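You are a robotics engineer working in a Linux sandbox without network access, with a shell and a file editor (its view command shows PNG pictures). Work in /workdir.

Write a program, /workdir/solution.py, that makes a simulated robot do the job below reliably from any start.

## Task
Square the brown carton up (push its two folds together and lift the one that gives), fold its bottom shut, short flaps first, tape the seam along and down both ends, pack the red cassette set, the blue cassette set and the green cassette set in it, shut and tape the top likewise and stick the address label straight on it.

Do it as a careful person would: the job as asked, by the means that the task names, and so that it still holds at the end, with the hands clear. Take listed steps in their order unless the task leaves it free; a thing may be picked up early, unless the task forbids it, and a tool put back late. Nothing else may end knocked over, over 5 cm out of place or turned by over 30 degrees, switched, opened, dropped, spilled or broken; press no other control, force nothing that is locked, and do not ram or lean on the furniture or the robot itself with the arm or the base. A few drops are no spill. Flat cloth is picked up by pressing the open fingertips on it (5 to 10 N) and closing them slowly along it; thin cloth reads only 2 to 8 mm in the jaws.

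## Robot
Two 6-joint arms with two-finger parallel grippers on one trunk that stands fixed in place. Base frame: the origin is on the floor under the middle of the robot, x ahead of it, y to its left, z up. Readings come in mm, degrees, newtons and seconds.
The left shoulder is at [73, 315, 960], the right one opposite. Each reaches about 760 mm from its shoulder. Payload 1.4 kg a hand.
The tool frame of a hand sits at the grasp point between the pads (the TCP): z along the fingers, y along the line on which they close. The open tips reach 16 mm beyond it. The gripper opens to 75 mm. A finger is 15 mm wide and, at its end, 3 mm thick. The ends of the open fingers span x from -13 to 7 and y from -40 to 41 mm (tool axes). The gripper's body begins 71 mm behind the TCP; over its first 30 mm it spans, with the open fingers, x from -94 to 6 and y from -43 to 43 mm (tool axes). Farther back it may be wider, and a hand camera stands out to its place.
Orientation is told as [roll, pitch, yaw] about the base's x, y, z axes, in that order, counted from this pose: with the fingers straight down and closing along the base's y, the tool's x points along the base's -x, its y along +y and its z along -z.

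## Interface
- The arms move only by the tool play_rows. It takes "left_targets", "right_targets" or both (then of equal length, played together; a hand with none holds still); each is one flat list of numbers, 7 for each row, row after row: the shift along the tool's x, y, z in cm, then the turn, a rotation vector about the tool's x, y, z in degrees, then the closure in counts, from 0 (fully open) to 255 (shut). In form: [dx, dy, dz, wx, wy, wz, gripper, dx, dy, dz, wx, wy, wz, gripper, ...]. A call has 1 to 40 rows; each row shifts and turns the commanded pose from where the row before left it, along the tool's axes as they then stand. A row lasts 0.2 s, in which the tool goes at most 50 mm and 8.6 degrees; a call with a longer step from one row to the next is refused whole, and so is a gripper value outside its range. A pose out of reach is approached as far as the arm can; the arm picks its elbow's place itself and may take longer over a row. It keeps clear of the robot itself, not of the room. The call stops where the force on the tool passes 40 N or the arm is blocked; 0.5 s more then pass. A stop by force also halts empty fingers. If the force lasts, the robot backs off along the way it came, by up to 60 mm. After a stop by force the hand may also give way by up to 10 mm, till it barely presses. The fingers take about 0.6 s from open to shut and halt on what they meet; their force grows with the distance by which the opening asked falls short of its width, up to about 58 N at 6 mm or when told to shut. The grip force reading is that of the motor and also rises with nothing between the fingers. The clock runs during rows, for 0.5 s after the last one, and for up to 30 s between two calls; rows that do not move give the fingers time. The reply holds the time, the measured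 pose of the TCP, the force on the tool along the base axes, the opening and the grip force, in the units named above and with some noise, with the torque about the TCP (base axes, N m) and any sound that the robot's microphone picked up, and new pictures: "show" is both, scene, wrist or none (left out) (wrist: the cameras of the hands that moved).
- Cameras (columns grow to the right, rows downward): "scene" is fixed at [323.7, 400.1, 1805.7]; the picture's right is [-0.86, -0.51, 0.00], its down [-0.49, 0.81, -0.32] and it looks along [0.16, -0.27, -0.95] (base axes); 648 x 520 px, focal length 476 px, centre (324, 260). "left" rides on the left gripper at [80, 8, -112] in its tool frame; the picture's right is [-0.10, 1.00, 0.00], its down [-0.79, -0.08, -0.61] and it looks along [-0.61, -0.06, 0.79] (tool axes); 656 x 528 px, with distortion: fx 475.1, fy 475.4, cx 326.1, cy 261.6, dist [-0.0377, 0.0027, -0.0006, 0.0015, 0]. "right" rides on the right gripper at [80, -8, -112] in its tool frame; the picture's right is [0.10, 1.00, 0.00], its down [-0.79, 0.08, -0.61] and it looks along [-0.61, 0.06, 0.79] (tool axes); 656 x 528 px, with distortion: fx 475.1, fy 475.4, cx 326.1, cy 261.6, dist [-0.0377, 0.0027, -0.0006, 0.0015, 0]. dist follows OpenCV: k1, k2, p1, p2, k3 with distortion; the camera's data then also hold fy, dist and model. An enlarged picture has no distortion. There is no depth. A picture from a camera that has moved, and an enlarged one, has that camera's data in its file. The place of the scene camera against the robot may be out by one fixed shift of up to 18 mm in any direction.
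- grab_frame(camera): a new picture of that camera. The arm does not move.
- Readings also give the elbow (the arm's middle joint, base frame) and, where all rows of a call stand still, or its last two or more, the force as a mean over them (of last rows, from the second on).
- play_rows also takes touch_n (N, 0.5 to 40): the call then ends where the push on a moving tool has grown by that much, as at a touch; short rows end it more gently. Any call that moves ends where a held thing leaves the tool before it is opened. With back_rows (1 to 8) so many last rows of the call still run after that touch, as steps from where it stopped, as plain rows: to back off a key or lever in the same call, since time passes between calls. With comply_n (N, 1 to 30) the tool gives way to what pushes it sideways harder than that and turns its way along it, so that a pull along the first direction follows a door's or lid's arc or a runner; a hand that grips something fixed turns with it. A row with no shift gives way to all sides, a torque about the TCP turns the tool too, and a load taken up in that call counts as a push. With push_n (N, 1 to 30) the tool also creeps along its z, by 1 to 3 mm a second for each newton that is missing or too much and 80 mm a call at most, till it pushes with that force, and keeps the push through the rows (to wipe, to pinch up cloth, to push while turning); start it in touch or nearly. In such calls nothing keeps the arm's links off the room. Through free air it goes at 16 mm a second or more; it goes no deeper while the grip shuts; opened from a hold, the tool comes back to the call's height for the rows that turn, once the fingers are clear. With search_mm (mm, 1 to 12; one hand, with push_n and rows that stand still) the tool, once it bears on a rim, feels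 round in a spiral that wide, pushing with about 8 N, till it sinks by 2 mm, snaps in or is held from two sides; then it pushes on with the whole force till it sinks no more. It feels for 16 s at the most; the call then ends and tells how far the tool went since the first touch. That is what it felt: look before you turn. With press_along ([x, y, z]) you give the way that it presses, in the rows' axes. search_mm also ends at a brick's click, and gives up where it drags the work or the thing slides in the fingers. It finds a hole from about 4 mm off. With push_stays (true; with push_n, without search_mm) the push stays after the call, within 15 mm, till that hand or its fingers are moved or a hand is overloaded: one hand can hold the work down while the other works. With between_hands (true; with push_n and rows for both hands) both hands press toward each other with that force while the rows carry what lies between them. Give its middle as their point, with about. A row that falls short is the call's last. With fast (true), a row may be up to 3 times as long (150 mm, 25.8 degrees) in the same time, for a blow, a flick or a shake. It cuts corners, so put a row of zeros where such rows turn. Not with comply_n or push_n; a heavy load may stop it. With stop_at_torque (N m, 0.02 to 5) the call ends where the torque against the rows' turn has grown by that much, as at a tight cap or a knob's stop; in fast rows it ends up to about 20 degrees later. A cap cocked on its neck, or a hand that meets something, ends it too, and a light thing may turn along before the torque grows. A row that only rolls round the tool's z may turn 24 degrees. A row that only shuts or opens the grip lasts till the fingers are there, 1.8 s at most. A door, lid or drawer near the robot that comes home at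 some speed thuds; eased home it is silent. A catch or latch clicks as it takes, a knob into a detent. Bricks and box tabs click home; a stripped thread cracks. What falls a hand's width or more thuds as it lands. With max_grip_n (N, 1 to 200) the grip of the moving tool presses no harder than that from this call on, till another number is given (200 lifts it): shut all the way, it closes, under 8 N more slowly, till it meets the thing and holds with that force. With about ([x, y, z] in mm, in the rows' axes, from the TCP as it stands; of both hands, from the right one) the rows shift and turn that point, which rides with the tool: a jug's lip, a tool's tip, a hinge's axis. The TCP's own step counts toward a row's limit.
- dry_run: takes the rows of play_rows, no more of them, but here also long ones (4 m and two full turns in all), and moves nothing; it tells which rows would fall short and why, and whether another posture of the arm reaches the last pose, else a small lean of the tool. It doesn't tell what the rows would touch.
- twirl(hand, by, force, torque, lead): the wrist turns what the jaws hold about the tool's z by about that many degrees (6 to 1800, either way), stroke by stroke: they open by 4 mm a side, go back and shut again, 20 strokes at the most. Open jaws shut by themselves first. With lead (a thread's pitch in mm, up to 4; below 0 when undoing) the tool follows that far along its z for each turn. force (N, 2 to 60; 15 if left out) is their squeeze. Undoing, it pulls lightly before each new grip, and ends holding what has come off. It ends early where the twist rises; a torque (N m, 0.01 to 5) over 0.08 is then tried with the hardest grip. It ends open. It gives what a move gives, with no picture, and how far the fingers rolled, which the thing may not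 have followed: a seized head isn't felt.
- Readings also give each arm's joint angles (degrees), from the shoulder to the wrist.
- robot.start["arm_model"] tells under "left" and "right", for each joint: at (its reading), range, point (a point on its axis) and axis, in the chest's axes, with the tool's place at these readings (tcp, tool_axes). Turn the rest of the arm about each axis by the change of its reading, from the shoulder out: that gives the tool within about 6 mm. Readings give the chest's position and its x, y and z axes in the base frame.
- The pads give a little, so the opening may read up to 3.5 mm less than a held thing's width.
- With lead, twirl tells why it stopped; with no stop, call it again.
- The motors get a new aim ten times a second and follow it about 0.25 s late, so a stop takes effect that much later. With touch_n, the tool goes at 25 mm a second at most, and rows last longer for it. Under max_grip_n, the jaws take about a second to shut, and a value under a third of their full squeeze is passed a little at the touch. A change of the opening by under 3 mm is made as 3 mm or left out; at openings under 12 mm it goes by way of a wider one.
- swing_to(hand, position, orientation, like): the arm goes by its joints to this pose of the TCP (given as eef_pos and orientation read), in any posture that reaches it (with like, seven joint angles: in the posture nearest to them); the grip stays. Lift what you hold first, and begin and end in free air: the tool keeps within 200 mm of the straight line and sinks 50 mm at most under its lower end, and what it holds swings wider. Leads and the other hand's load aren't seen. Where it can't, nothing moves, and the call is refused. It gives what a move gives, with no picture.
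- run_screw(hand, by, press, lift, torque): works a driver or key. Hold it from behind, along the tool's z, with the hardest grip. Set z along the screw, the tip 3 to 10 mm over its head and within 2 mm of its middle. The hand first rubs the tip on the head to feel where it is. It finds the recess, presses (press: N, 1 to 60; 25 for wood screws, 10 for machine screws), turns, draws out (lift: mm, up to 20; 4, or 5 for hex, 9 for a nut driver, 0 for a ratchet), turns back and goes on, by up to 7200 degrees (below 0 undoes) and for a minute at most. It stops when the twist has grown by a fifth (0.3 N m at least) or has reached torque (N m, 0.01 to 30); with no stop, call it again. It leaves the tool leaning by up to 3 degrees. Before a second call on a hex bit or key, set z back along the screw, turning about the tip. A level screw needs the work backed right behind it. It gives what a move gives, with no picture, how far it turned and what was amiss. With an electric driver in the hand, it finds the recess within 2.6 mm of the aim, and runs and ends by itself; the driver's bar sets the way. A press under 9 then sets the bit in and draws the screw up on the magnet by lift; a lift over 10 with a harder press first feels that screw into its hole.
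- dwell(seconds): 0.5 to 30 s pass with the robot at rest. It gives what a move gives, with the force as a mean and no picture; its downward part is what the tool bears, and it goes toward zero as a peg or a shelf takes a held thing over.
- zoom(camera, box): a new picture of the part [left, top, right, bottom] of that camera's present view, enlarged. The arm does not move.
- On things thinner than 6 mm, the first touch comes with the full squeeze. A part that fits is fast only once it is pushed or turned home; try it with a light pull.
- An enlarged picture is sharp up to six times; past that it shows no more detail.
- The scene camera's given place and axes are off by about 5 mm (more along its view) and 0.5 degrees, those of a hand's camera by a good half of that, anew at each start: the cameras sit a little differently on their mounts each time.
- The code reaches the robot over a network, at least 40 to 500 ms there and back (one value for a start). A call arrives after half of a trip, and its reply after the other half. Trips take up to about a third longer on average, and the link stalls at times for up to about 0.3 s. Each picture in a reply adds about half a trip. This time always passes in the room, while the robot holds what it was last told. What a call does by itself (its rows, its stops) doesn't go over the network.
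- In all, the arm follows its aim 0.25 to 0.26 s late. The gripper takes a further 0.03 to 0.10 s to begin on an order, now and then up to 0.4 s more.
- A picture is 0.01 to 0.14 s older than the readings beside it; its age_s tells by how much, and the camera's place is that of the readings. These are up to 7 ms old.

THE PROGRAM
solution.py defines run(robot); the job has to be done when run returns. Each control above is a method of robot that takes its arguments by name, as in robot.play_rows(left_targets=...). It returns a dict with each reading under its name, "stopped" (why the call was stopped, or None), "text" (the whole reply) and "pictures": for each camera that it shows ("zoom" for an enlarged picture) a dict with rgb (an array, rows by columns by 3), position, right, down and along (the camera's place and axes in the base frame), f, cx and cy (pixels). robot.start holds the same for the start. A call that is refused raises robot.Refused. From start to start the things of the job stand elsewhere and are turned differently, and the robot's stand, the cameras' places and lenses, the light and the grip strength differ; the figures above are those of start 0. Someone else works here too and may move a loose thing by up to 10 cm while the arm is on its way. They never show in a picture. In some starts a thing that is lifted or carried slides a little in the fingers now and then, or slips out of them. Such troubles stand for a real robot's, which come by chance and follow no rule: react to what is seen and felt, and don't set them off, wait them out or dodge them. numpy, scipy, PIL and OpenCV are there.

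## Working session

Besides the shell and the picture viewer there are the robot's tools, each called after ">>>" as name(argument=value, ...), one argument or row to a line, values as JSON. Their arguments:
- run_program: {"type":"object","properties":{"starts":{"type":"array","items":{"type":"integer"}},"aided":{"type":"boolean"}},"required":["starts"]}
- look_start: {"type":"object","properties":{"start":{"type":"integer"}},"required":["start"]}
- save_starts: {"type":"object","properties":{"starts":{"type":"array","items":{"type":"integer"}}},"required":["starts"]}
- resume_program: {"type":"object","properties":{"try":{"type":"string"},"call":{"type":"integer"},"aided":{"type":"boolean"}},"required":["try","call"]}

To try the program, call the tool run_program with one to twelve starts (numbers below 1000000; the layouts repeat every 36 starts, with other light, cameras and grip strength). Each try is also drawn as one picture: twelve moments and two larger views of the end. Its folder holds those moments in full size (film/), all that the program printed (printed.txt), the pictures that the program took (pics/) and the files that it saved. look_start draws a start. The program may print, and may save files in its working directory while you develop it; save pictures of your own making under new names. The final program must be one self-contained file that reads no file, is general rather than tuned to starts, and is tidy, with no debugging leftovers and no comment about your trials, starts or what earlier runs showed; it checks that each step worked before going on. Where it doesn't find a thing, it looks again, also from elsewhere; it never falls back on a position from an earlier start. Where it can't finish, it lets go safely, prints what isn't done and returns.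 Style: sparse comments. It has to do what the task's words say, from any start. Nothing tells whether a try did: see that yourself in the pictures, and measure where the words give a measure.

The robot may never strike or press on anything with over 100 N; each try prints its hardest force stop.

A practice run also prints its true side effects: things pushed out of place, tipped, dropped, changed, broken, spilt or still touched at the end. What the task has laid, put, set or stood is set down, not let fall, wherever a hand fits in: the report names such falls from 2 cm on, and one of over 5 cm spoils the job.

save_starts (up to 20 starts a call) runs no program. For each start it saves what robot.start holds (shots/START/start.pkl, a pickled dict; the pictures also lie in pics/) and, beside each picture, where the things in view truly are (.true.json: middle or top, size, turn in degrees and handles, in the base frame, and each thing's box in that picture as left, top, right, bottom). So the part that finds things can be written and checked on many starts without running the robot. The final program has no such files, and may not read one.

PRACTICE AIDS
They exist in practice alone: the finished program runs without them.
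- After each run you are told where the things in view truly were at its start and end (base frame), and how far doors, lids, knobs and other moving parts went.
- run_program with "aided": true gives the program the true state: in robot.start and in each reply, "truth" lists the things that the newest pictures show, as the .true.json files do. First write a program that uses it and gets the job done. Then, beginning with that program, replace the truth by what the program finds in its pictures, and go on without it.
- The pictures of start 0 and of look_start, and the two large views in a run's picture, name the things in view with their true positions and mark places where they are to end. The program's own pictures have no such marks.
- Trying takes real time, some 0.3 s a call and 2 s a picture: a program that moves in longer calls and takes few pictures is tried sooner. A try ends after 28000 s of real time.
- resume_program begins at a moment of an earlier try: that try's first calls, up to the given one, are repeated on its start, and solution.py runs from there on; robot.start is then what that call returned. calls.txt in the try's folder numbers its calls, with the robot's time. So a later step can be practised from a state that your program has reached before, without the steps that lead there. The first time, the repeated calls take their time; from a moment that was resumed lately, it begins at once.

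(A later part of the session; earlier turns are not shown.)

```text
truly, at the end (base frame, mm): brown carton middle [502.0, 109.0, 790.0], turned -20.0 degrees; address label middle [472.0, 12.0, 840.0], turned -110.0 degrees; brown carton left top flap middle [419.0, 64.0, 834.0], turned to 89.8 degrees (shut 90.0, open 0.0); brown carton front top flap middle [490.0, 75.0, 838.0], turned to 90.1 degrees (shut 90.0, open 0.0); brown carton back top flap middle [471.0, 5.0, 838.0], turned to 90.2 degrees (shut 90.0, open 0.0); brown carton right top flap middle [542.0, 16.0, 834.0], turned to 89.8 degrees (shut 90.0, open 0.0); brown carton left wall middle [385.0, 75.0, 790.0], turned to 87.6 degrees (shut 90.0, open 0.0); brown carton back wall middle [458.0, -28.0, 790.0], turned to 92.4 degrees (shut 90.0, open 0.0); brown carton left bottom flap middle [419.0, 64.0, 745.0], turned to 89.7 degrees (shut 90.0, open 0.0); brown carton right wall middle [576.0, 5.0, 790.0], turned to 87.6 degrees (shut 90.0, open 0.0); label feeder middle [381.0, -230.0, 777.0], turned -90.0 degrees
truly, parts that move: brown carton back bottom flap turns from 90 (shut) to 0 (open) degrees: 0 at the start, -14.7 to 90.4 on the way, 90 at the end; brown carton back wall turns from 90 (shut) to 0 (open) degrees: 178 at the start, 59.4 to 178 on the way, 92.4 at the end; brown carton front bottom flap turns from 90 (shut) to 0 (open) degrees: 0 at the start, 0 to 90.3 on the way, 90 at the end; brown carton left bottom flap turns from 90 (shut) to 0 (open) degrees: 0 at the start, 0 to 98.5 on the way, 89.7 at the end; brown carton left wall turns from 90 (shut) to 0 (open) degrees: 2 at the start, 2 to 120.6 on the way, 87.6 at the end; brown carton back top flap turns from 90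 (shut) to 0 (open) degrees: 0 at the start, -0.8 to 90.2 on the way, 90.2 at the end; brown carton front top flap turns from 90 (shut) to 0 (open) degrees: 0 at the start, -0.5 to 90.3 on the way, 90.1 at the end; brown carton left top flap turns from 90 (shut) to 0 (open) degrees: 0 at the start, 0 to 99.8 on the way, 89.8 at the end

start 124: the program ran to its end; ended at 1278 s after 709 calls; force stops 0; side effects: none; picture: runs/084_start124/film.png
truly, at the start (base frame, mm): brown carton middle [400.0, 91.0, 742.0], turned -59.0 degrees; cassette set middle [430.0, 268.0, 776.0], turned 174.0 degrees; brown carton inside top [364.0, 69.0, 813.0], turned -59.0 degrees; cassette set middle [462.0, 382.0, 776.0], turned -8.0 degrees; cassette set middle [597.0, 387.0, 776.0], turned 89.0 degrees; address label middle [385.0, -329.0, 815.0], turned -61.0 degrees; brown carton front bottom flap middle [328.0, 47.0, 742.0], turned to 0.0 degrees (shut 90.0, open 0.0); brown carton left bottom flap middle [316.0, 75.0, 748.0], turned to 0.0 degrees (shut 90.0, open 0.0); brown carton back bottom flap middle [400.0, -73.0, 751.0], turned to 0.0 degrees (shut 90.0, open 0.0); brown carton left wall middle [384.0, 116.0, 748.0], turned to 2.0 degrees (shut 90.0, open 0.0); brown carton back wall middle [472.0, -29.0, 751.0], turned to 178.0 degrees (shut 90.0, open 0.0); brown carton left top flap middle [453.0, 158.0, 748.0], turned to 0.0 degrees (shut 90.0, open 0.0); brown carton front top flap middle [471.0, 134.0, 742.0], turned to 0.0 degrees (shut 90.0, open 0.0); brown carton back top flap middle [544.0, 14.0, 751.0], turned to 0.0 degrees (shut 90.0, open 0.0); label feeder middle [408.0, -316.0, 777.0], turned -61.0 degrees
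truly, at the end (base frame, mm): brown carton middle [487.0, -83.0, 790.0], turned -177.0 degrees; address label middle [479.0, -41.0, 840.0], turned -86.0 degrees; brown carton right top flap middle [416.0, -15.0, 834.0], turned to 89.9 degrees (shut 90.0, open 0.0); brown carton back top flap middle [480.0, 25.0, 838.0], turned to 90.2 degrees (shut 90.0, open 0.0); brown carton front top flap middle [485.0, -47.0, 838.0], turned to 90.2 degrees (shut 90.0, open 0.0); brown carton right wall middle [381.0, -17.0, 790.0], turned to 89.6 degrees (shut 90.0, open 0.0); brown carton left top flap middle [548.0, -8.0, 834.0], turned to 89.9 degrees (shut 90.0, open 0.0); brown carton back wall middle [478.0, 61.0, 790.0], turned to 90.4 degrees (shut 90.0, open 0.0); brown carton right bottom flap middle [416.0, -15.0, 745.0], turned to 89.7 degrees (shut 90.0, open 0.0); brown carton left wall middle [584.0, -5.0, 790.0], turned to 89.6 degrees (shut 90.0, open 0.0); label feeder middle [408.0, -316.0, 777.0], turned -61.0 degrees; leaflet middle [771.0, 69.0, 873.0], turned -100.0 degrees
truly, parts that move: brown carton front bottom flap turns from 90 (shut) to 0 (open) degrees: 0 at the start, -0.4 to 90.3 on the way, 90 at the end; brown carton left bottom flap turns from 90 (shut) to 0 (open) degrees: 0 at the start, -1.5 to 101.1 on the way, 89.7 at the end; brown carton back bottom flap turns from 90 (shut) to 0 (open) degrees: 0 at the start, -15.7 to 90.3 on the way, 90 at the end; brown carton left wall turns from 90 (shut) to 0 (open) degrees: 2 at the start, 2 to 120.6 on the way, 89.6 at the end; brown carton back wall turns from 90 (shut) to 0 (open) degrees: 178 at the start, 59.4 to 178 on the way, 90.4 at the end; brown carton left top flap turns from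 90 (shut) to 0 (open) degrees: 0 at the start, -0.4 to 99.4 on the way, 89.9 at the end; brown carton front top flap turns from 90 (shut) to 0 (open) degrees: 0 at the start, -1.1 to 90.4 on the way, 90.2 at the end; brown carton back top flap turns from 90 (shut) to 0 (open) degrees: 0 at the start, 0 to 90.3 on the way, 90.2 at the end

start 125: the program ran to its end; ended at 1493 s after 740 calls; force stops 0; side effects: none; picture: runs/084_start125/film.png
truly, at the start (base frame, mm): brown carton middle [452.0, 169.0, 742.0], turned -89.0 degrees; cassette set middle [557.0, 363.0, 776.0], turned 79.0 degrees; brown carton inside top [409.0, 169.0, 813.0], turned -89.0 degrees; cassette set middle [423.0, 397.0, 776.0], turned -167.0 degrees; cassette set middle [551.0, 512.0, 776.0], turned 145.0 degrees; address label middle [455.0, -230.0, 815.0], turned -90.0 degrees; brown carton back bottom flap middle [369.0, 29.0, 751.0], turned to 0.0 degrees (shut 90.0, open 0.0); brown carton front bottom flap middle [368.0, 169.0, 742.0], turned to 0.0 degrees (shut 90.0, open 0.0); brown carton back wall middle [453.0, 30.0, 751.0], turned to 178.0 degrees (shut 90.0, open 0.0); brown carton left bottom flap middle [371.0, 199.0, 748.0], turned to 0.0 degrees (shut 90.0, open 0.0); brown carton left wall middle [451.0, 200.0, 748.0], turned to 2.0 degrees (shut 90.0, open 0.0); brown carton back top flap middle [537.0, 30.0, 751.0], turned to 0.0 degrees (shut 90.0, open 0.0); brown carton front top flap middle [535.0, 170.0, 742.0], turned to 0.0 degrees (shut 90.0, open 0.0); brown carton left top flap middle [531.0, 200.0, 748.0], turned to 0.0 degrees (shut 90.0, open 0.0); label feeder middle [481.0, -230.0, 777.0], turned -90.0 degrees
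truly, at the end (base frame, mm): brown carton middle [474.0, -28.0, 790.0], turned 161.0 degrees; address label middle [499.0, 15.0, 840.0], turned -108.0 degrees; brown carton right top flap middle [435.0, 62.0, 834.0], turned to 89.7 degrees (shut 90.0, open 0.0); brown carton front top flap middle [486.0, 6.0, 838.0], turned to 89.8 degrees (shut 90.0, open 0.0); brown carton back top flap middle [509.0, 75.0, 838.0], turned to 90.0 degrees (shut 90.0, open 0.0); brown carton right wall middle [401.0, 74.0, 790.0], turned to 89.6 degrees (shut 90.0, open 0.0); brown carton left top flap middle [560.0, 19.0, 834.0], turned to 89.7 degrees (shut 90.0, open 0.0); brown carton back wall middle [521.0, 108.0, 790.0], turned to 90.4 degrees (shut 90.0, open 0.0); brown carton right bottom flap middle [435.0, 62.0, 745.0], turned to 89.7 degrees (shut 90.0, open 0.0); brown carton left wall middle [594.0, 7.0, 790.0], turned to 89.6 degrees (shut 90.0, open 0.0); label feeder middle [481.0, -230.0, 777.0], turned -90.0 degrees
truly, parts that move: brown carton back bottom flap turns from 90 (shut) to 0 (open) degrees: 0 at the start, -13.9 to 90.3 on the way, 90 at the end; brown carton front bottom flap turns from 90 (shut) to 0 (open) degrees: 0 at the start, -9.5 to 90.3 on the way, 90 at the end; brown carton back wall turns from 90 (shut) to 0 (open) degrees: 178 at the start, 60.2 to 178 on the way, 90.4 at the end; brown carton left bottom flap turns from 90 (shut) to 0 (open) degrees: 0 at the start, -1.5 to 100.9 on the way, 89.7 at the end; brown carton left wall turns from 90 (shut) to 0 (open) degrees: 2 at the start, 2 to 119.8 on the way, 89.6 at the end; brown carton back top flap turns from 90 (shut) to 0 (open) degrees: 0 at the start, -0.9 to 90.2 on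 the way, 90 at the end; brown carton front top flap turns from 90 (shut) to 0 (open) degrees: 0 at the start, -0.6 to 89.8 on the way, 89.8 at the end; brown carton left top flap turns from 90 (shut) to 0 (open) degrees: 0 at the start, 0 to 97.3 on the way, 89.7 at the end

start 126: the program ran to its end; ended at 1198 s after 704 calls; force stops 0; side effects: none; picture: runs/084_start126/film.png
truly, at the start (base frame, mm): cassette set middle [522.0, 87.0, 776.0], turned 174.0 degrees; brown carton inside top [426.0, -92.0, 813.0], turned -84.0 degrees; cassette set middle [561.0, 179.0, 776.0], turned -25.0 degrees; cassette set middle [573.0, 341.0, 776.0], turned -50.0 degrees; address label middle [422.0, -420.0, 815.0], turned -75.0 degrees; label feeder middle [447.0, -413.0, 777.0], turned -75.0 degrees; brown carton right bottom flap middle [405.0, -265.0, 744.0], turned to -0.0 degrees (shut 90.0, open 0.0); brown carton back bottom flap middle [398.0, -235.0, 751.0], turned to 0.0 degrees (shut 90.0, open 0.0); brown carton back wall middle [482.0, -227.0, 751.0], turned to 178.0 degrees (shut 90.0, open 0.0); red tape gun middle [648.0, -495.0, 769.0], turned -82.0 degrees; brown carton back top flap middle [565.0, -219.0, 751.0], turned to 0.0 degrees (shut 90.0, open 0.0); brown carton front bottom flap middle [384.0, -96.0, 742.0], turned to 0.0 degrees (shut 90.0, open 0.0)
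truly, at the end (base frame, mm): brown carton middle [472.0, -99.0, 790.0], turned 176.0 degrees; address label middle [475.0, -51.0, 840.0], turned -94.0 degrees; brown carton right top flap middle [410.0, -23.0, 834.0], turned to 89.9 degrees (shut 90.0, open 0.0); brown carton back top flap middle [478.0, 9.0, 838.0], turned to 90.2 degrees (shut 90.0, open 0.0); brown carton front top flap middle [474.0, -63.0, 838.0], turned to 90.2 degrees (shut 90.0, open 0.0); brown carton right wall middle [374.0, -21.0, 790.0], turned to 89.8 degrees (shut 90.0, open 0.0); brown carton back wall middle [480.0, 44.0, 790.0], turned to 90.2 degrees (shut 90.0, open 0.0); brown carton left top flap middle [542.0, -31.0, 834.0], turned to 89.9 degrees (shut 90.0, open 0.0); brown carton back bottom flap middle [478.0, 9.0, 742.0], turned to 90.0 degrees (shut 90.0, open 0.0); brown carton left wall middle [578.0, -34.0, 790.0], turned to 89.8 degrees (shut 90.0, open 0.0); label feeder middle [447.0, -413.0, 777.0], turned -75.0 degrees
truly, parts that move: brown carton right bottom flap turns from 90 (shut) to 0 (open) degrees: -0 at the start, -0.1 to 94.9 on the way, 89.7 at the end; brown carton back bottom flap turns from 90 (shut) to 0 (open) degrees: 0 at the start, -16.2 to 90.2 on the way, 90 at the end; brown carton back wall turns from 90 (shut) to 0 (open) degrees: 178 at the start, 61.4 to 178 on the way, 90.2 at the end; brown carton back top flap turns from 90 (shut) to 0 (open) degrees: 0 at the start, 0 to 90.3 on the way, 90.2 at the end; brown carton front bottom flap turns from 90 (shut) to 0 (open) degrees: 0 at the start, 0 to 90.3 on the way, 90 at the end; brown carton left top flap turns from 90 (shut) to 0 (open) degrees: 0 at the start, 0 to 97.7 on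 the way, 89.9 at the end; brown carton front top flap turns from 90 (shut) to 0 (open) degrees: 0 at the start, -1.2 to 90.3 on the way, 90.2 at the end; brown carton left wall turns from 90 (shut) to 0 (open) degrees: 2 at the start, 2 to 118.6 on the way, 89.8 at the end

start 127: the program ran to its end; ended at 1154 s after 686 calls; force stops 0; side effects: none; picture: runs/084_start127/film.png
truly, at the start (base frame, mm): brown carton middle [430.0, 36.0, 742.0], turned -121.0 degrees; cassette set middle [380.0, 225.0, 776.0], turned -14.0 degrees; brown carton inside top [394.0, 58.0, 813.0], turned -121.0 degrees; cassette set middle [346.0, 319.0, 776.0], turned 178.0 degrees; cassette set middle [474.0, 342.0, 776.0], turned -128.0 degrees; address label middle [370.0, -348.0, 815.0], turned -95.0 degrees; brown carton back bottom flap middle [285.0, -40.0, 751.0], turned to 0.0 degrees (shut 90.0, open 0.0); brown carton back wall middle [357.0, -83.0, 751.0], turned to 178.0 degrees (shut 90.0, open 0.0); brown carton left bottom flap middle [377.0, 103.0, 748.0], turned to 0.0 degrees (shut 90.0, open 0.0); brown carton front bottom flap middle [358.0, 80.0, 742.0], turned to 0.0 degrees (shut 90.0, open 0.0); brown carton back top flap middle [429.0, -127.0, 751.0], turned to 0.0 degrees (shut 90.0, open 0.0); brown carton left wall middle [446.0, 62.0, 748.0], turned to 2.0 degrees (shut 90.0, open 0.0); brown carton front top flap middle [501.0, -8.0, 742.0], turned to 0.0 degrees (shut 90.0, open 0.0); brown carton left top flap middle [514.0, 20.0, 748.0], turned to 0.0 degrees (shut 90.0, open 0.0); label feeder middle [396.0, -350.0, 777.0], turned -95.0 degrees; leaflet middle [716.0, 64.0, 873.0], turned -71.0 degrees
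truly, at the end (base frame, mm): brown carton middle [456.0, -106.0, 790.0], turned 151.0 degrees; address label middle [479.0, -67.0, 840.0], turned -119.0 degrees; brown carton right top flap middle [432.0, -11.0, 834.0], turned to 89.8 degrees (shut 90.0, open 0.0); brown carton back top flap middle [507.0, -11.0, 838.0], turned to 90.0 degrees (shut 90.0, open 0.0); brown carton front top flap middle [473.0, -75.0, 838.0], turned to 90.2 degrees (shut 90.0, open 0.0); brown carton right wall middle [401.0, 7.0, 790.0], turned to 89.5 degrees (shut 90.0, open 0.0); brown carton back wall middle [524.0, 20.0, 790.0], turned to 90.5 degrees (shut 90.0, open 0.0); brown carton left top flap middle [548.0, -75.0, 834.0], turned to 89.8 degrees (shut 90.0, open 0.0); brown carton left wall middle [579.0, -92.0, 790.0], turned to 89.5 degrees (shut 90.0, open 0.0); label feeder middle [396.0, -350.0, 777.0], turned -95.0 degrees; leaflet middle [716.0, 64.0, 873.0], turned -71.0 degrees; red tape gun middle [543.0, -351.0, 769.0], turned -90.0 degrees
truly, parts that move: brown carton back bottom flap turns from 90 (shut) to 0 (open) degrees: 0 at the start, -16.4 to 90.3 on the way, 90 at the end; brown carton back wall turns from 90 (shut) to 0 (open) degrees: 178 at the start, 60.3 to 178 on the way, 90.5 at the end; brown carton left bottom flap turns from 90 (shut) to 0 (open) degrees: 0 at the start, -0.8 to 99.6 on the way, 89.7 at the end; brown carton front bottom flap turns from 90 (shut) to 0 (open) degrees: 0 at the start, -1.5 to 90.4 on the way, 90 at the end; brown carton back top flap turns from 90 (shut) to 0 (open) degrees: 0 at the start, -2.7 to 90 on the way, 90 at the end; brown carton left wall turns from 90 (shut) to 0 (open) degrees: 2 at the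 start, 2 to 119.7 on the way, 89.5 at the end; brown carton front top flap turns from 90 (shut) to 0 (open) degrees: 0 at the start, -1.4 to 90.3 on the way, 90.2 at the end; brown carton left top flap turns from 90 (shut) to 0 (open) degrees: 0 at the start, 0 to 96.3 on the way, 89.8 at the end

start 128: the program ran to its end; ended at 1645 s after 762 calls; force stops 0; side effects: none; picture: runs/084_start128/film.png
truly, at the start (base frame, mm): brown carton middle [442.0, 92.0, 742.0], turned -95.0 degrees; cassette set middle [628.0, 250.0, 776.0], turned -145.0 degrees; brown carton inside top [400.0, 95.0, 813.0], turned -95.0 degrees; cassette set middle [464.0, 300.0, 776.0], turned 72.0 degrees; cassette set middle [499.0, 453.0, 776.0], turned 58.0 degrees; address label middle [389.0, -288.0, 815.0], turned -98.0 degrees; label feeder middle [415.0, -291.0, 777.0], turned -98.0 degrees; red tape gun middle [614.0, -306.0, 769.0], turned -90.0 degrees; brown carton right wall middle [429.0, -78.0, 744.0], turned to 2.0 degrees (shut 90.0, open 0.0); brown carton back bottom flap middle [347.0, -41.0, 751.0], turned to 0.0 degrees (shut 90.0, open 0.0); brown carton back wall middle [431.0, -47.0, 751.0], turned to 178.0 degrees (shut 90.0, open 0.0); brown carton right top flap middle [508.0, -84.0, 744.0], turned to -0.0 degrees (shut 90.0, open 0.0)
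truly, at the end (base frame, mm): brown carton middle [472.0, -58.0, 790.0], turned 157.0 degrees; address label middle [491.0, -15.0, 840.0], turned -114.0 degrees; brown carton right top flap middle [437.0, 35.0, 834.0], turned to 89.9 degrees (shut 90.0, open 0.0); brown carton back top flap middle [511.0, 43.0, 838.0], turned to 90.2 degrees (shut 90.0, open 0.0); brown carton front top flap middle [486.0, -25.0, 838.0], turned to 90.2 degrees (shut 90.0, open 0.0); brown carton left top flap middle [559.0, -17.0, 834.0], turned to 89.9 degrees (shut 90.0, open 0.0); brown carton right wall middle [404.0, 48.0, 790.0], turned to 88.8 degrees (shut 90.0, open 0.0); brown carton back wall middle [525.0, 76.0, 790.0], turned to 91.2 degrees (shut 90.0, open 0.0); brown carton left wall middle [592.0, -30.0, 790.0], turned to 88.8 degrees (shut 90.0, open 0.0); label feeder middle [415.0, -291.0, 777.0], turned -98.0 degrees
truly, parts that move: brown carton right wall turns from 90 (shut) to 0 (open) degrees: 2 at the start, 2 to 120 on the way, 88.8 at the end; brown carton back bottom flap turns from 90 (shut) to 0 (open) degrees: 0 at the start, -14.4 to 90.3 on the way, 90 at the end; brown carton back wall turns from 90 (shut) to 0 (open) degrees: 178 at the start, 60 to 178 on the way, 91.2 at the end; brown carton right top flap turns from 90 (shut) to 0 (open) degrees: -0 at the start, -0.1 to 100.9 on the way, 89.9 at the end; brown carton front top flap turns from 90 (shut) to 0 (open) degrees: 0 at the start, -0.2 to 90.3 on the way, 90.2 at the end; brown carton left top flap turns from 90 (shut) to 0 (open) degrees: 0 at the start, -0.9 to 97.9 on the way, 89.9 at the end; brown carton back top flap turns from 90 (shut) to 0 (open) degrees: 0 at the start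, 0 to 90.3 on the way, 90.2 at the end; brown carton left wall turns from 90 (shut) to 0 (open) degrees: 2 at the start, 2 to 120 on the way, 88.8 at the end

start 129: the program ran to its end; ended at 1563 s after 901 calls; force stops 1, the hardest at 45 N; side effects: none; picture: runs/084_start129/film.png
truly, at the start (base frame, mm): brown carton middle [444.0, 7.0, 742.0], turned -114.0 degrees; cassette set middle [482.0, 385.0, 776.0], turned 165.0 degrees; brown carton inside top [406.0, 24.0, 813.0], turned -114.0 degrees; cassette set middle [401.0, 276.0, 776.0], turned -82.0 degrees; cassette set middle [508.0, 199.0, 776.0], turned -7.0 degrees; address label middle [378.0, -369.0, 815.0], turned -91.0 degrees; brown carton back bottom flap middle [310.0, -86.0, 751.0], turned to 0.0 degrees (shut 90.0, open 0.0); brown carton back wall middle [386.0, -121.0, 751.0], turned to 178.0 degrees (shut 90.0, open 0.0); brown carton left bottom flap middle [384.0, 67.0, 748.0], turned to 0.0 degrees (shut 90.0, open 0.0); brown carton back top flap middle [462.0, -156.0, 751.0], turned to 0.0 degrees (shut 90.0, open 0.0); brown carton front bottom flap middle [368.0, 41.0, 742.0], turned to 0.0 degrees (shut 90.0, open 0.0); brown carton left wall middle [457.0, 34.0, 748.0], turned to 2.0 degrees (shut 90.0, open 0.0); brown carton front top flap middle [520.0, -28.0, 742.0], turned to 0.0 degrees (shut 90.0, open 0.0); brown carton left top flap middle [529.0, 1.0, 748.0], turned to 0.0 degrees (shut 90.0, open 0.0); label feeder middle [404.0, -370.0, 777.0], turned -91.0 degrees
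truly, at the end (base frame, mm): brown carton middle [528.0, 9.0, 790.0], turned -35.0 degrees; address label middle [481.0, -77.0, 840.0], turned -125.0 degrees; brown carton left top flap middle [432.0, -11.0, 834.0], turned to 89.9 degrees (shut 90.0, open 0.0); brown carton back top flap middle [465.0, -79.0, 838.0], turned to 90.2 degrees (shut 90.0, open 0.0); brown carton front top flap middle [507.0, -20.0, 838.0], turned to 90.2 degrees (shut 90.0, open 0.0); brown carton left wall middle [403.0, 9.0, 790.0], turned to 89.8 degrees (shut 90.0, open 0.0); brown carton back wall middle [445.0, -108.0, 790.0], turned to 90.2 degrees (shut 90.0, open 0.0); brown carton right top flap middle [540.0, -88.0, 834.0], turned to 89.9 degrees (shut 90.0, open 0.0); brown carton left bottom flap middle [432.0, -11.0, 745.0], turned to 89.7 degrees (shut 90.0, open 0.0); label feeder middle [404.0, -370.0, 777.0], turned -91.0 degrees; brown carton right wall middle [569.0, -109.0, 790.0], turned to 89.8 degrees (shut 90.0, open 0.0)
truly, parts that move: brown carton back bottom flap turns from 90 (shut) to 0 (open) degrees: 0 at the start, 0 to 90.1 on the way, 90 at the end; brown carton back wall turns from 90 (shut) to 0 (open) degrees: 178 at the start, 90.2 to 178 on the way, 90.2 at the end; brown carton left bottom flap turns from 90 (shut) to 0 (open) degrees: 0 at the start, 0 to 89.8 on the way, 89.7 at the end; brown carton back top flap turns from 90 (shut) to 0 (open) degrees: 0 at the start, -1.4 to 90.4 on the way, 90.2 at the end; brown carton front bottom flap turns from 90 (shut) to 0 (open) degrees: 0 at the start, 0 to 90.1 on the way, 90 at the end; brown carton left wall turns from 90 (shut) to 0 (open) degrees: 2 at the start, 2 to 89.8 on the way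, 89.8 at the end; brown carton front top flap turns from 90 (shut) to 0 (open) degrees: 0 at the start, -0.3 to 90.3 on the way, 90.2 at the end; brown carton left top flap turns from 90 (shut) to 0 (open) degrees: 0 at the start, 0 to 100 on the way, 89.9 at the end

start 130: the program ran to its end; ended at 1689 s after 757 calls; force stops 0; side effects: none; picture: runs/084_start130/film.png
truly, at the start (base frame, mm): brown carton middle [415.0, 50.0, 742.0], turned -90.0 degrees; cassette set middle [366.0, 229.0, 776.0], turned 177.0 degrees; brown carton inside top [373.0, 50.0, 813.0], turned -90.0 degrees; cassette set middle [506.0, 328.0, 776.0], turned 38.0 degrees; cassette set middle [396.0, 439.0, 776.0], turned 82.0 degrees; address label middle [355.0, -330.0, 815.0], turned -90.0 degrees; brown carton back bottom flap middle [331.0, -90.0, 751.0], turned to 0.0 degrees (shut 90.0, open 0.0); brown carton front bottom flap middle [331.0, 50.0, 742.0], turned to 0.0 degrees (shut 90.0, open 0.0); brown carton left bottom flap middle [335.0, 80.0, 748.0], turned to 0.0 degrees (shut 90.0, open 0.0); brown carton back wall middle [415.0, -90.0, 751.0], turned to 178.0 degrees (shut 90.0, open 0.0); brown carton left wall middle [415.0, 80.0, 748.0], turned to 2.0 degrees (shut 90.0, open 0.0); brown carton back top flap middle [499.0, -90.0, 751.0], turned to 0.0 degrees (shut 90.0, open 0.0); brown carton front top flap middle [499.0, 50.0, 742.0], turned to 0.0 degrees (shut 90.0, open 0.0); brown carton left top flap middle [495.0, 80.0, 748.0], turned to 0.0 degrees (shut 90.0, open 0.0); label feeder middle [381.0, -330.0, 777.0], turned -90.0 degrees
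truly, at the end (base frame, mm): brown carton middle [478.0, -83.0, 790.0], turned 149.0 degrees; address label middle [501.0, -42.0, 840.0], turned -123.0 degrees; brown carton right top flap middle [458.0, 13.0, 834.0], turned to 89.9 degrees (shut 90.0, open 0.0); brown carton back top flap middle [533.0, 9.0, 838.0], turned to 90.2 degrees (shut 90.0, open 0.0); brown carton front top flap middle [496.0, -53.0, 838.0], turned to 90.2 degrees (shut 90.0, open 0.0); brown carton left top flap middle [571.0, -56.0, 834.0], turned to 89.9 degrees (shut 90.0, open 0.0); brown carton right wall middle [428.0, 31.0, 790.0], turned to 89.6 degrees (shut 90.0, open 0.0); brown carton back wall middle [552.0, 40.0, 790.0], turned to 90.4 degrees (shut 90.0, open 0.0); brown carton left wall middle [602.0, -74.0, 790.0], turned to 89.6 degrees (shut 90.0, open 0.0); label feeder middle [381.0, -330.0, 777.0], turned -90.0 degrees; leaflet middle [799.0, -20.0, 873.0], turned -90.0 degrees; red tape gun middle [552.0, -357.0, 769.0], turned -84.0 degrees
truly, parts that move: brown carton back bottom flap turns from 90 (shut) to 0 (open) degrees: 0 at the start, -16.3 to 90.3 on the way, 90 at the end; brown carton front bottom flap turns from 90 (shut) to 0 (open) degrees: 0 at the start, -1.5 to 90.4 on the way, 90 at the end; brown carton left bottom flap turns from 90 (shut) to 0 (open) degrees: 0 at the start, 0 to 105.1 on the way, 89.7 at the end; brown carton back wall turns from 90 (shut) to 0 (open) degrees: 178 at the start, 59 to 178 on the way, 90.4 at the end; brown carton left wall turns from 90 (shut) to 0 (open) degrees: 2 at the start, 2 to 121 on the way, 89.6 at the end; brown carton back top flap turns from 90 (shut) to 0 (open) degrees: 0 at the start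, 0 to 90.3 on the way, 90.2 at the end; brown carton front top flap turns from 90 (shut) to 0 (open) degrees: 0 at the start, -0.3 to 90.3 on the way, 90.2 at the end; brown carton left top flap turns from 90 (shut) to 0 (open) degrees: 0 at the start, 0 to 96.7 on the way, 89.9 at the end

start 131: the program ran to its end; ended at 1266 s after 735 calls; force stops 0; side effects: none; picture: runs/084_start131/film.png
truly, at the start (base frame, mm): brown carton middle [453.0, 59.0, 742.0], turned -101.0 degrees; cassette set middle [423.0, 223.0, 776.0], turned 14.0 degrees; cassette set middle [599.0, 237.0, 776.0], turned 95.0 degrees; cassette set middle [470.0, 366.0, 776.0], turned -107.0 degrees; address label middle [398.0, -306.0, 815.0], turned -90.0 degrees; brown carton back bottom flap middle [344.0, -62.0, 751.0], turned to 0.0 degrees (shut 90.0, open 0.0); brown carton right bottom flap middle [342.0, -93.0, 744.0], turned to -0.0 degrees (shut 90.0, open 0.0); brown carton back wall middle [426.0, -78.0, 751.0], turned to 178.0 degrees (shut 90.0, open 0.0); brown carton right wall middle [420.0, -108.0, 744.0], turned to 2.0 degrees (shut 90.0, open 0.0); brown carton front bottom flap middle [370.0, 75.0, 742.0], turned to 0.0 degrees (shut 90.0, open 0.0); brown carton left bottom flap middle [380.0, 104.0, 748.0], turned to 0.0 degrees (shut 90.0, open 0.0); brown carton left wall middle [458.0, 89.0, 748.0], turned to 2.0 degrees (shut 90.0, open 0.0); brown carton back top flap middle [508.0, -94.0, 751.0], turned to 0.0 degrees (shut 90.0, open 0.0); brown carton right top flap middle [499.0, -123.0, 744.0], turned to -0.0 degrees (shut 90.0, open 0.0); label feeder middle [424.0, -307.0, 777.0], turned -90.0 degrees; brown carton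 front top flap middle [535.0, 43.0, 742.0], turned to 0.0 degrees (shut 90.0, open 0.0)
truly, at the end (base frame, mm): brown carton middle [486.0, -74.0, 790.0], turned 148.0 degrees; address label middle [511.0, -38.0, 840.0], turned -122.0 degrees; brown carton right top flap middle [467.0, 22.0, 834.0], turned to 89.9 degrees (shut 90.0, open 0.0); brown carton back top flap middle [542.0, 18.0, 838.0], turned to 90.2 degrees (shut 90.0, open 0.0); brown carton front top flap middle [505.0, -44.0, 838.0], turned to 90.2 degrees (shut 90.0, open 0.0); brown carton right wall middle [437.0, 41.0, 790.0], turned to 89.8 degrees (shut 90.0, open 0.0); brown carton left top flap middle [580.0, -47.0, 834.0], turned to 89.9 degrees (shut 90.0, open 0.0); brown carton back wall middle [561.0, 49.0, 790.0], turned to 90.2 degrees (shut 90.0, open 0.0); brown carton front bottom flap middle [505.0, -44.0, 742.0], turned to 90.0 degrees (shut 90.0, open 0.0); brown carton left wall middle [610.0, -66.0, 790.0], turned to 89.8 degrees (shut 90.0, open 0.0); label feeder middle [424.0, -307.0, 777.0], turned -90.0 degrees
truly, parts that move: brown carton back bottom flap turns from 90 (shut) to 0 (open) degrees: 0 at the start, -16.6 to 90.3 on the way, 90 at the end; brown carton right bottom flap turns from 90 (shut) to 0 (open) degrees: -0 at the start, -0.1 to 99.5 on the way, 89.7 at the end; brown carton back wall turns from 90 (shut) to 0 (open) degrees: 178 at the start, 60.1 to 178 on the way, 90.2 at the end; brown carton right wall turns from 90 (shut) to 0 (open) degrees: 2 at the start, 2 to 119.9 on the way, 89.8 at the end; brown carton front bottom flap turns from 90 (shut) to 0 (open) degrees: 0 at the start, -0.6 to 90.4 on the way, 90 at the end; brown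 carton left bottom flap turns from 90 (shut) to 0 (open) degrees: 0 at the start, -1.3 to 99.7 on the way, 89.7 at the end; brown carton left wall turns from 90 (shut) to 0 (open) degrees: 2 at the start, 2 to 120 on the way, 89.8 at the end; brown carton back top flap turns from 90 (shut) to 0 (open) degrees: 0 at the start, -3.3 to 90.3 on the way, 90.2 at the end
```

```bash
cd /workdir && for d in runs/084_*; do echo "== $d"; grep -E 'TROUBLE|Error|GAVE|STOP|DONE|label lies|holds' $d/log.txt | cut -c1-220; done
```

```text
== runs/084_start120
label lies [ 476.2  -78.5 -129. ] (477.3 -77.8 -128.4) 100.0 [490.5 -58.3 790. ] -38.6 (((479.0 -83.0 840.0) -129.0 0))
DONE
== runs/084_start121
STOP 210.0 stopped in row 9 (left hand): the held thing left the tool; the commanded pose is now the measured one
holds? 0.0
label lies [468.6 -36.  -91.3] (470.2 -37.5 -90.3) 99.2 [471.6 -13.1 789.2] -0.6 (((479.0 -33.0 840.0) -91.0 0))
DONE
== runs/084_start122
STOP 620.1 out of reach
TROUBLE NoWay('the left arm cannot get to its place') pack move_cassette lower_cassette travel travel_path
TROUBLE Trouble('the green cassette set is not to be seen') pack move_cassette pick_cassette stays_put seek_cassette search
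TROUBLE Trouble('the green cassette set is not to be seen') pack move_cassette pick_cassette stays_put seek_cassette search
GAVE UP the green cassette set is not to be seen
== runs/084_start123
STOP 571.9 out of reach
STOP 1161.3 stopped in row 4 (right hand): the held thing left the tool; the commanded pose is now the measured one
holds? 0.0
label lies [ 475.1   11.4 -109.9] (475.1 16.7 -109.7) 100.0 [482.8  39.3 790. ] -19.8 (((472.0 12.0 840.0) -110.0 0))
DONE
== runs/084_start124
STOP 84.4 out of reach
STOP 85.2 out of reach
STOP 86.1 out of reach
label lies [472.8 -41.1 -86.2] (475.5 -35.2 -86.9) 100.0 [476.4 -11.9 789.2] 3.2 (((479.0 -41.0 840.0) -86.0 0))
DONE
== runs/084_start125
STOP 971.2 stopped in row 6 (left hand): the held thing left the tool; the commanded pose is now the measured one
holds? 0.0
STOP 1256.8 stopped in row 2 (right hand): the held thing left the tool; the commanded pose is now the measured one
holds? 21.8
label lies [ 486.    15.4 -108.1] (476.3 18.0 -108.5) 100.0 [484.1  40.8 790. ] -18.9 (((499.0 15.0 840.0) -108.0 0))
DONE
== runs/084_start126
label lies [471.3 -50.7 -93.7] (471.1 -50.2 -93.5) 100.0 [472.6 -26.3 789.2] -3.6 (((475.0 -51.0 840.0) -94.0 0))
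DONE
== runs/084_start127
label lies [ 476.9  -69.5 -118.8] (476.2 -67.5 -118.5) 100.0 [488.6 -45.7 790. ] -29.2 (((479.0 -67.0 840.0) -119.0 0))
DONE
== runs/084_start128
STOP 100.1 out of reach
STOP 101.2 out of reach
STOP 102.3 out of reach
label lies [ 492.5  -17.4 -113.8] (489.9 -15.3 -113.5) 100.0 [499.    7.2 790. ] -22.8 (((491.0 -15.0 840.0) -114.0 0))
DONE
== runs/084_start129
STOP 249.1 stopped in row 4 (left hand): the held thing left the tool; the commanded pose is now the measured one
holds? 11.7
STOP 420.4 stopped in row 24 (left hand): the force on the tool passed its limit at 45 N (the readings are from after the stop); the commanded pose is now the measured one
TROUBLE Trouble('the green cassette set is not in the carton') pack
label lies [ 481.   -74.4 -124.9] (473.3 -68.8 -125.2) 100.0 [486.6 -49.6 790. ] -35.2 (((481.0 -77.0 840.0) -125.0 0))
DONE
== runs/084_start130
STOP 110.3 out of reach
STOP 111.5 out of reach
STOP 112.7 out of reach
STOP 798.0 out of reach
label lies [ 494.9  -40.2 -122.3] (494.3 -38.3 -121.7) 100.0 [507.8 -19.4 790. ] -31.2 (((501.0 -42.0 840.0) -123.0 0))
DONE
== runs/084_start131
STOP 576.0 stopped in row 4 (right hand): the held thing left the tool; the commanded pose is now the measured one
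holds? 0.0
label lies [ 509.3  -39.1 -122.4] (507.7 -36.5 -121.7) 100.0 [520.9 -14.4 790. ] -31.8 (((511.0 -38.0 840.0) -122.0 0))
DONE
```

```bash
cd /workdir && sed -n '/>> 8/,$p' runs/084_start122/log.txt | cut -c1-250; echo ======; sed -n '/>> 4/,/>> 6/p' runs/084_start129/log.txt | cut -c1-200 | grep -v '^  #' ; sed -n '/>> 9/,/>> 10/p' runs/084_start129/log.txt | cut -c1-250
```

```text
>> 8 turn it over
best -59.6
best 3
carry 9.8 [495.5 -51.1 859. ] [447.1  21.8 859. ] ([-0.06 -0.99 -0.15] [ 0.59  0.78 -0.22])
moved? [ 0.7  0.  -1.   0.8] 69.7 1320
span [ 2.2 72.8  9.3] [ -2.3 -72.6   5.1]
  #395 squeezed (l (-7 -4 4) (3 5 -1) 47.9) (r (2 0 4) (-3 -5 0) 0.0)
span 145.5 144.6
  #396 half (l (0 -4 4) (1 6 -2) 47.9) (r (-3 2 4) (-1 -6 0) 0.0)
span 145.5 144.9
  #397 carried (l (-1 -3 1) (-2 7 2) 47.9) (r (-6 1 -2) (0 -6 3) 0.0)
  lift -0.3 (90.0 25.6)
  seen [448.7  21.  859. ] -179.7 90.7 [ 1.2 -0.5  1.7  2.2] | W 89.5 Bb:90 Fb:90 Lb:90 Rb:90 Bt:1 ([452.  29. 859.]) ((-179.0 90))
best 3
carry 14.6 [448.7  21.  859. ] [435.   40.  843.8] ([ 0.2  -0.97 -0.11] [ 0.21  0.95 -0.22])
moved? [ 0.3 -0.2 -2.2 -0.4] 85.7 1120
span [ 5.8 72.3  6. ] [  1.8 -71.8   7.6]
  #413 squeezed (l (-3 -5 2) (0 4 1) 47.9) (r (-3 1 3) (0 -3 -1) 0.0)
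span 144.2 144.7
  #414 half (l (-3 -3 3) (-2 3 1) 47.9) (r (-5 2 5) (-2 -5 0) 0.0)
span 144.2 144.8
  #415 carried (l (0 -3 3) (-2 2 0) 47.9) (r (-3 1 3) (0 -2 0) 0.0)
  lift -1.2 (73.4 42.7)
  seen [433.9  39.2 843.8] 67.3 90.1 [-0.6 -2.4 -1.1  1.7] | W 89.5 Bb:90 Fb:90 Lb:90 Rb:90 Bt:1 ([435.   47.  843.5]) ((-82.0 91))
best 3
carry 9.9 [433.9  39.2 843.8] [435.   40.  789.2] ([ 0.27 -0.95 -0.16] [ 0.1   0.97 -0.22])
resync right [-0.1 -0.2  1.5 -2.3  0.3  1.2]
moved? [ 0.3  0.4 -1.6 -0.1] 71.3 1290
span [ 1.9 73.1 28.5] [ -1.8 -72.7  27.8]
  #432 squeezed (l (-2 -4 2) (-1 3 -1) 47.9) (r (0 1 4) (1 -2 0) 0.0)
span 145.8 145.3
  #433 half (l (-1 -2 4) (-1 3 0) 47.9) (r (-1 2 4) (0 -4 0) 0.0)
span 145.8 144.0
  #434 carried (l (2 -2 0) (-1 4 1) 47.9) (r (1 1 -3) (0 -3 3) 0.0)
  lift 0.8 (79.7 42.9)
  seen [430.8  38.7 789.2] 4.7 91.1 [-0.7 -0.1 -0.5  2.1] | W 89.5 Bb:90 Fb:90 Lb:90 Bt:1 ([434.   46.5 790. ]) ((6.0 90))
== checkpoint 8 call 442 t 807.2 cpu 99.8
>> 9 pack it
pick red 0 [ 0. 56.  0.] [18.  0. 26.] [-0.24  0.   -0.97] 3.4 [481.6  42.9]
moved? [-0.7 -0.8  1.7  0.3] 89.0 1090
put [-0.1 -1.2 -4.5] 36.6 8.8
  lift 0.5 (89.2)
  seen [431.2  40.6 789.2] 4.5 91.1 [-1.6  1.   0.   0.7] | W 89.5 Bb:90 Fb:90 Lb:90 Bt:1 ([434.5  47.  790. ]) ((6.0 90))
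packed red 3754.5 (((486.0 54.0 783.0) 95.0 0) ((394.0 469.0 776.0) 31.0 0) ((668.0 323.0 776.0) 89.0 0))
pick blue 1 [ 0. 56.  0.] [-28.   0.  26.] [ 0.24  0.   -0.97] 5.9 [431.2  40.6]
moved? [-2.5 -2.3  0.8  0.3] 90.7 1290
put [-2.3  0.6 -1.9] 36.3 13.8
  lift 0.6 (90.6)
  seen [431.2  40.5 789.2] 4.9 90.6 [-1.9  1.1  1.   0.9] | W 89.5 Bb:90 Fb:90 Lb:90 Bt:1 ([434.5  47.  790. ]) ((6.0 90))
packed blue 3367.5 (((486.0 54.0 783.0) 95.0 0) ((438.0 50.0 780.0) -85.0 0) ((668.0 323.0 776.0) 89.0 0))
pick green 1 [-22.   67.    8.8] [-18.   0.  26.] [ 0.24  0.   -0.97] -0.3 [380.4  36.2]
moved? [-2.6 -2.4  1.   0.1] 91.8 1100
put [ -6.5  38.7 -19.4] 37.0 16.0
TROUBLE NoWay('the left arm cannot get to its place') pack move_cassette lower_cassette travel travel_path
  lift 0.8 (71.8 55.7 68.1 67.4 29.4 28.5 21.5 21.7 21.5 22.3 22.9 19.1)
  seen [421.5  50.1 789.2] -2.3 91.0 [-1.   0.1 -1.1 -5.7] | W 89.5 Bb:90 Fb:90 Lb:90 Bt:-6 ([426.   58.5 790. ]) ((-1.0 90))
pick green 1 [-22.   67.    8.8] [-18.   0.  26.] [ 0.24  0.   -0.97] -0.8 [370.6  52.1]
TROUBLE Trouble('the green cassette set is not to be seen') pack move_cassette pick_cassette stays_put seek_cassette search
  lift -0.1 (75.7 59.8 72.5 69.7)
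  seen [422.8  50.6 789.2] -2.5 91.1 [-1.7  0.1 -1.4 -5.6] | W 89.5 Bb:90 Fb:90 Lb:90 Bt:-6 ([426.   58.5 790. ]) ((-1.0 90))
pick green 1 [-22.   67.    8.8] [-18.   0.  26.] [ 0.24  0.   -0.97] -0.8 [371.9  52.9]
resync left [-0.2 -0.9  2.  -1.8 -0.   0.2]
resync left [-0.3  0.4 -1.7  1.9 -0.6 -0.5]
TROUBLE Trouble('the green cassette set is not to be seen') pack move_cassette pick_cassette stays_put seek_cassette search
GAVE UP the green cassette set is not to be seen
======
>> 4 stand it up
stand 10.0 right [373.   63.9 881.6] [ 0.86  0.36 -0.37]
moved? [ 0.5 -0.2 -1.8 -0.2] 97.2 1410
  lift 0.6 (89.7 7.0 19.5)
  seen [406.1 -40.3 859. ] -20.3 63.4 [ 3.1  1.3 -1.4 -0.5] | W None  () ()
== checkpoint 4 call 449 t 707.6 cpu 99.2
>> 5 square it
square 8.4 63.4 140.0 (left right) [485. -50. -40.]
moved? [-2.6  3.2  1.4  0.8] 94.6 1490
  lift 0.2 (88.6)
  seen [482.6 -48.2 859. ] -38.9 90.8 [ 1.2  1.4  0.5 -0.8] | W None  () ()
== checkpoint 5 call 467 t 744.6 cpu 102.3
>> 6 fold the bottom shut
>> 9 pack it
pick red 0 [ 0. 56.  0.] [18.  0. 26.] [-0.24  0.   -0.97] 2.1 [478.1  43.4]
moved? [-1.8  2.1  2.7 -0.6] 97.6 840
put [-0.2 -3.8 -2.9] 36.3 15.9
  lift 0.3 (89.5)
  seen [428.3  39.9 789.2] 3.0 90.2 [-0.7  1.2  0.8  0.4] | W None  () ()
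packed red 3017.1 ()
pick blue 1 [ 0. 56.  0.] [-28.   0.  26.] [ 0.12  0.   -0.99] 6.7 [428.3  39.9]
moved? [ 1.6 -2.7 -1.2  0.1] 89.7 870
put [-0.2 -0.1 -3.1] 36.3 14.9
  lift -0.2 (87.7)
  seen [428.8  39.6 789.2] 2.8 90.5 [-0.5  1.  -0.1  0.6] | W None  () ()
packed blue 2161.6 ()
pick green 0 [ 0. 56.  0.] [18.  0. 26.] [-0.24  0.   -0.97] 2.2 [377.9  37.1]
moved? [-0.39  0.52  1.01  0.16] 91.2 800
put [-0.4 -0.4 -5.5] 36.3 15.1
  lift 0.0 (85.0)
  seen [428.   39.2 789.2] 3.6 89.7 [-1.   0.3 -0.   0.7] | W 89.8 Bb:90 Fb:90 Lb:90 Rt:-2 ([428.5  37.  790. ]) ((3.0 90))
packed green 209.2 (((481.0 47.0 783.0) 94.0 0) ((431.0 40.0 780.0) 94.0 0) ((380.0 36.0 783.0) -87.0 180))
TROUBLE Trouble('the green cassette set is not in the carton') pack
  lift -0.0 (86.6 56.2 81.7 80.6)
  seen [428.2  39.4 789.2] 3.7 89.8 [-0.77 -0.05 -0.19  0.84] | W 89.8 Bb:90 Fb:90 Lb:90 Rt:-2 ([428.5  37.  790. ]) ((3.0 90))
== checkpoint 9 call 724 t 1206.4 cpu 137.4
>> 10 fold the top shut
```

View /workdir/runs/084_start122/film.png

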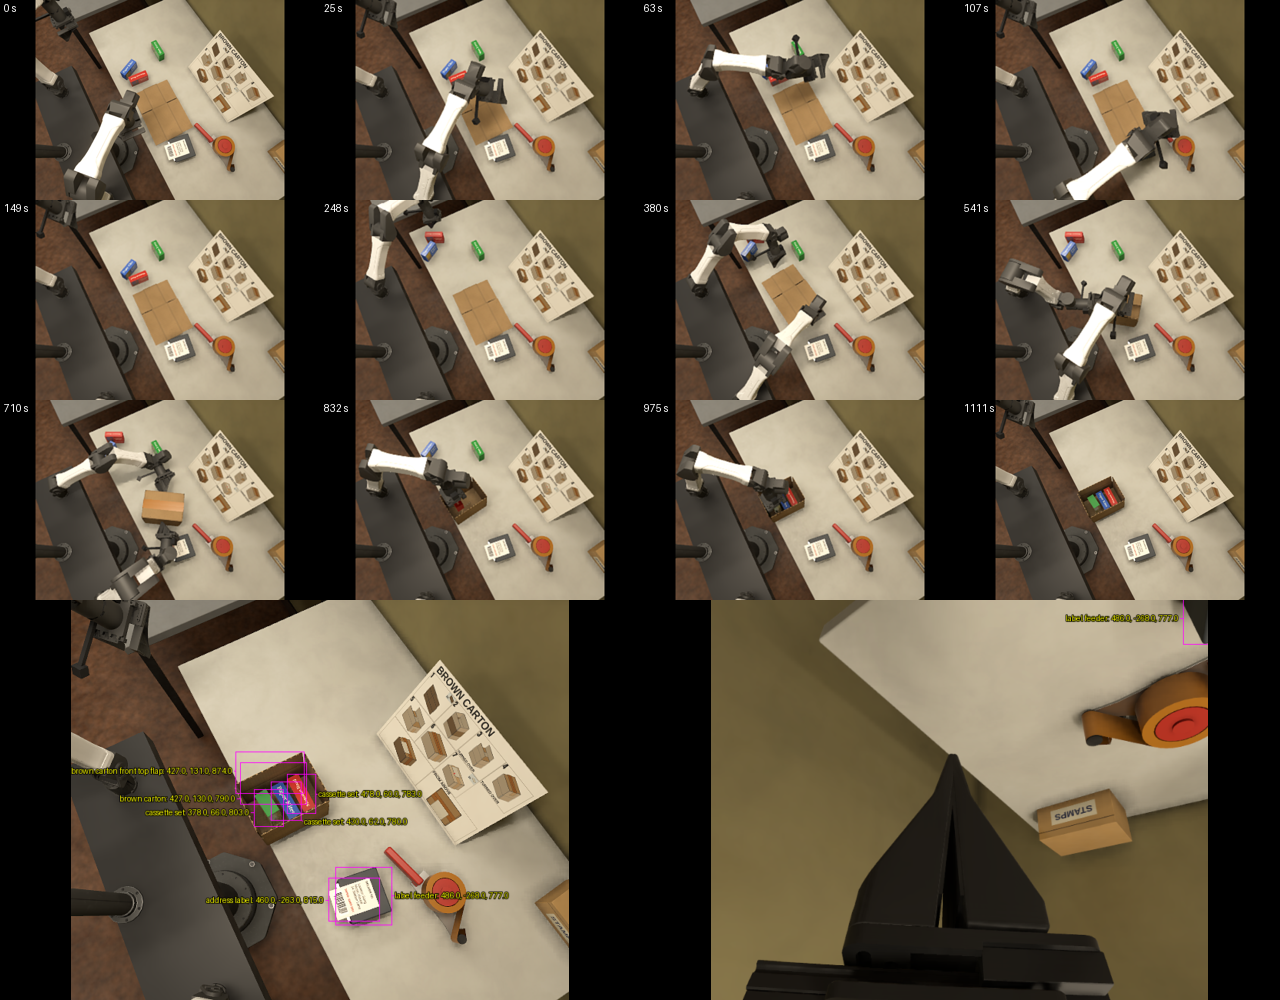

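```bash
cd /workdir && tail -n +490 runs/084_start122/calls.txt | head -70 | cut -c1-170; ls runs/084_start122/pics | tail -60 | tr '\n' ' '; cat pc.py
```

```text
490 895.0 s play_rows
491 896.3 s dwell
492 896.5 s grab_frame
493 897.8 s dwell
494 898.0 s grab_frame
495 898.3 s zoom
496 899.1 s zoom
497 900.4 s dwell
498 900.6 s grab_frame
499 904.7 s play_rows
500 909.2 s play_rows
501 910.4 s dwell
502 910.6 s grab_frame
503 910.9 s zoom
504 913.9 s play_rows
505 915.4 s play_rows
506 917.6 s play_rows
507 919.2 s play_rows
508 925.3 s play_rows
509 926.4 s play_rows
510 927.5 s play_rows
511 928.6 s dwell
512 928.8 s grab_frame
513 929.1 s zoom
514 933.6 s play_rows
515 937.0 s play_rows
516 938.1 s play_rows
517 939.2 s play_rows
518 940.3 s play_rows
519 941.3 s play_rows
520 942.4 s play_rows
521 943.5 s play_rows
522 944.6 s play_rows
523 945.7 s play_rows
524 946.8 s play_rows
525 947.9 s play_rows
526 949.0 s play_rows
527 950.1 s play_rows
528 951.2 s play_rows
529 952.3 s play_rows
530 953.4 s play_rows
531 954.5 s play_rows
532 955.6 s play_rows
533 956.7 s play_rows
534 957.7 s play_rows
535 958.9 s play_rows
536 959.9 s play_rows
537 961.0 s play_rows
538 962.1 s play_rows
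539 963.3 s play_rows
540 964.4 s play_rows
541 965.5 s play_rows
542 966.6 s play_rows
543 967.7 s play_rows
544 968.8 s play_rows
545 969.8 s play_rows
546 970.9 s play_rows
547 971.8 s play_rows
548 972.9 s play_rows
549 975.1 s play_rows
550 976.0 s play_rows
551 980.4 s play_rows
552 981.4 s play_rows
553 984.6 s play_rows
554 988.6 s play_rows
555 989.8 s dwell
556 990.0 s grab_frame
557 991.2 s dwell
558 991.4 s grab_frame
559 991.7 s zoom
609_left.json 609_left.png 611_right.json 611_right.png 612_zoom.json 612_zoom.png 613_zoom.json 613_zoom.png 614_zoom.json 614_zoom.png 618_left.json 618_left.png 619_zoom.json 619_zoom.png 622_left.json 622_left.png 623_zoom.json 623_zoom.png 627_left.json 627_left.png 628_zoom.json 628_zoom.png 631_left.json 631_left.png 632_zoom.json 632_zoom.png 635_left.json 635_left.png 636_zoom.json 636_zoom.png 644_left.json 644_left.png 646_right.json 646_right.png 647_zoom.json 647_zoom.png 648_zoom.json 648_zoom.png 649_zoom.json 649_zoom.png 654_left.json 654_left.png 655_zoom.json 655_zoom.png 660_left.json 660_left.png 661_zoom.json 661_zoom.png 664_left.json 664_left.png 665_zoom.json 665_zoom.png 668_left.json 668_left.png 669_zoom.json 669_zoom.png 672_left.json 672_left.png 673_zoom.json 673_zoom.png from tools import *
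# pc.py COLS W RUN:call,call ... : pictures taken at these calls
import re
ims=[]
for spec in sys.argv[3:]:
    run,calls=spec.split(':'); d='runs/'+run
    pics=sorted((f for f in glob.glob(d+'/pics/*.png') if not os.path.basename(f).startswith('000')),key=lambda f:int(os.path.basename(f).split('_')[0]))
    takes=[int(l.split()[0]) for l in open(d+'/calls.txt') if l.split()[-1] in ('zoom','grab_frame')]
    for c in map(int,calls.split(',')):
        k=min(range(len(takes)),key=lambda i:abs(takes[i]-c))
        im=(255*(np.array(Image.open(pics[k]).convert('RGB'))/255.)**.7).astype(np.uint8); cv2.putText(im,f'{run[-2:]} #{takes[k]}',(4,22),0,.8,(255,255,0),2); ims.append(im)
grid(ims,int(sys.argv[1]),int(sys.argv[2]))
```

```bash
cd /workdir && python3 pc.py 3 480 084_start122:502,503,512,513,556,558
```

```text
(no output)
```

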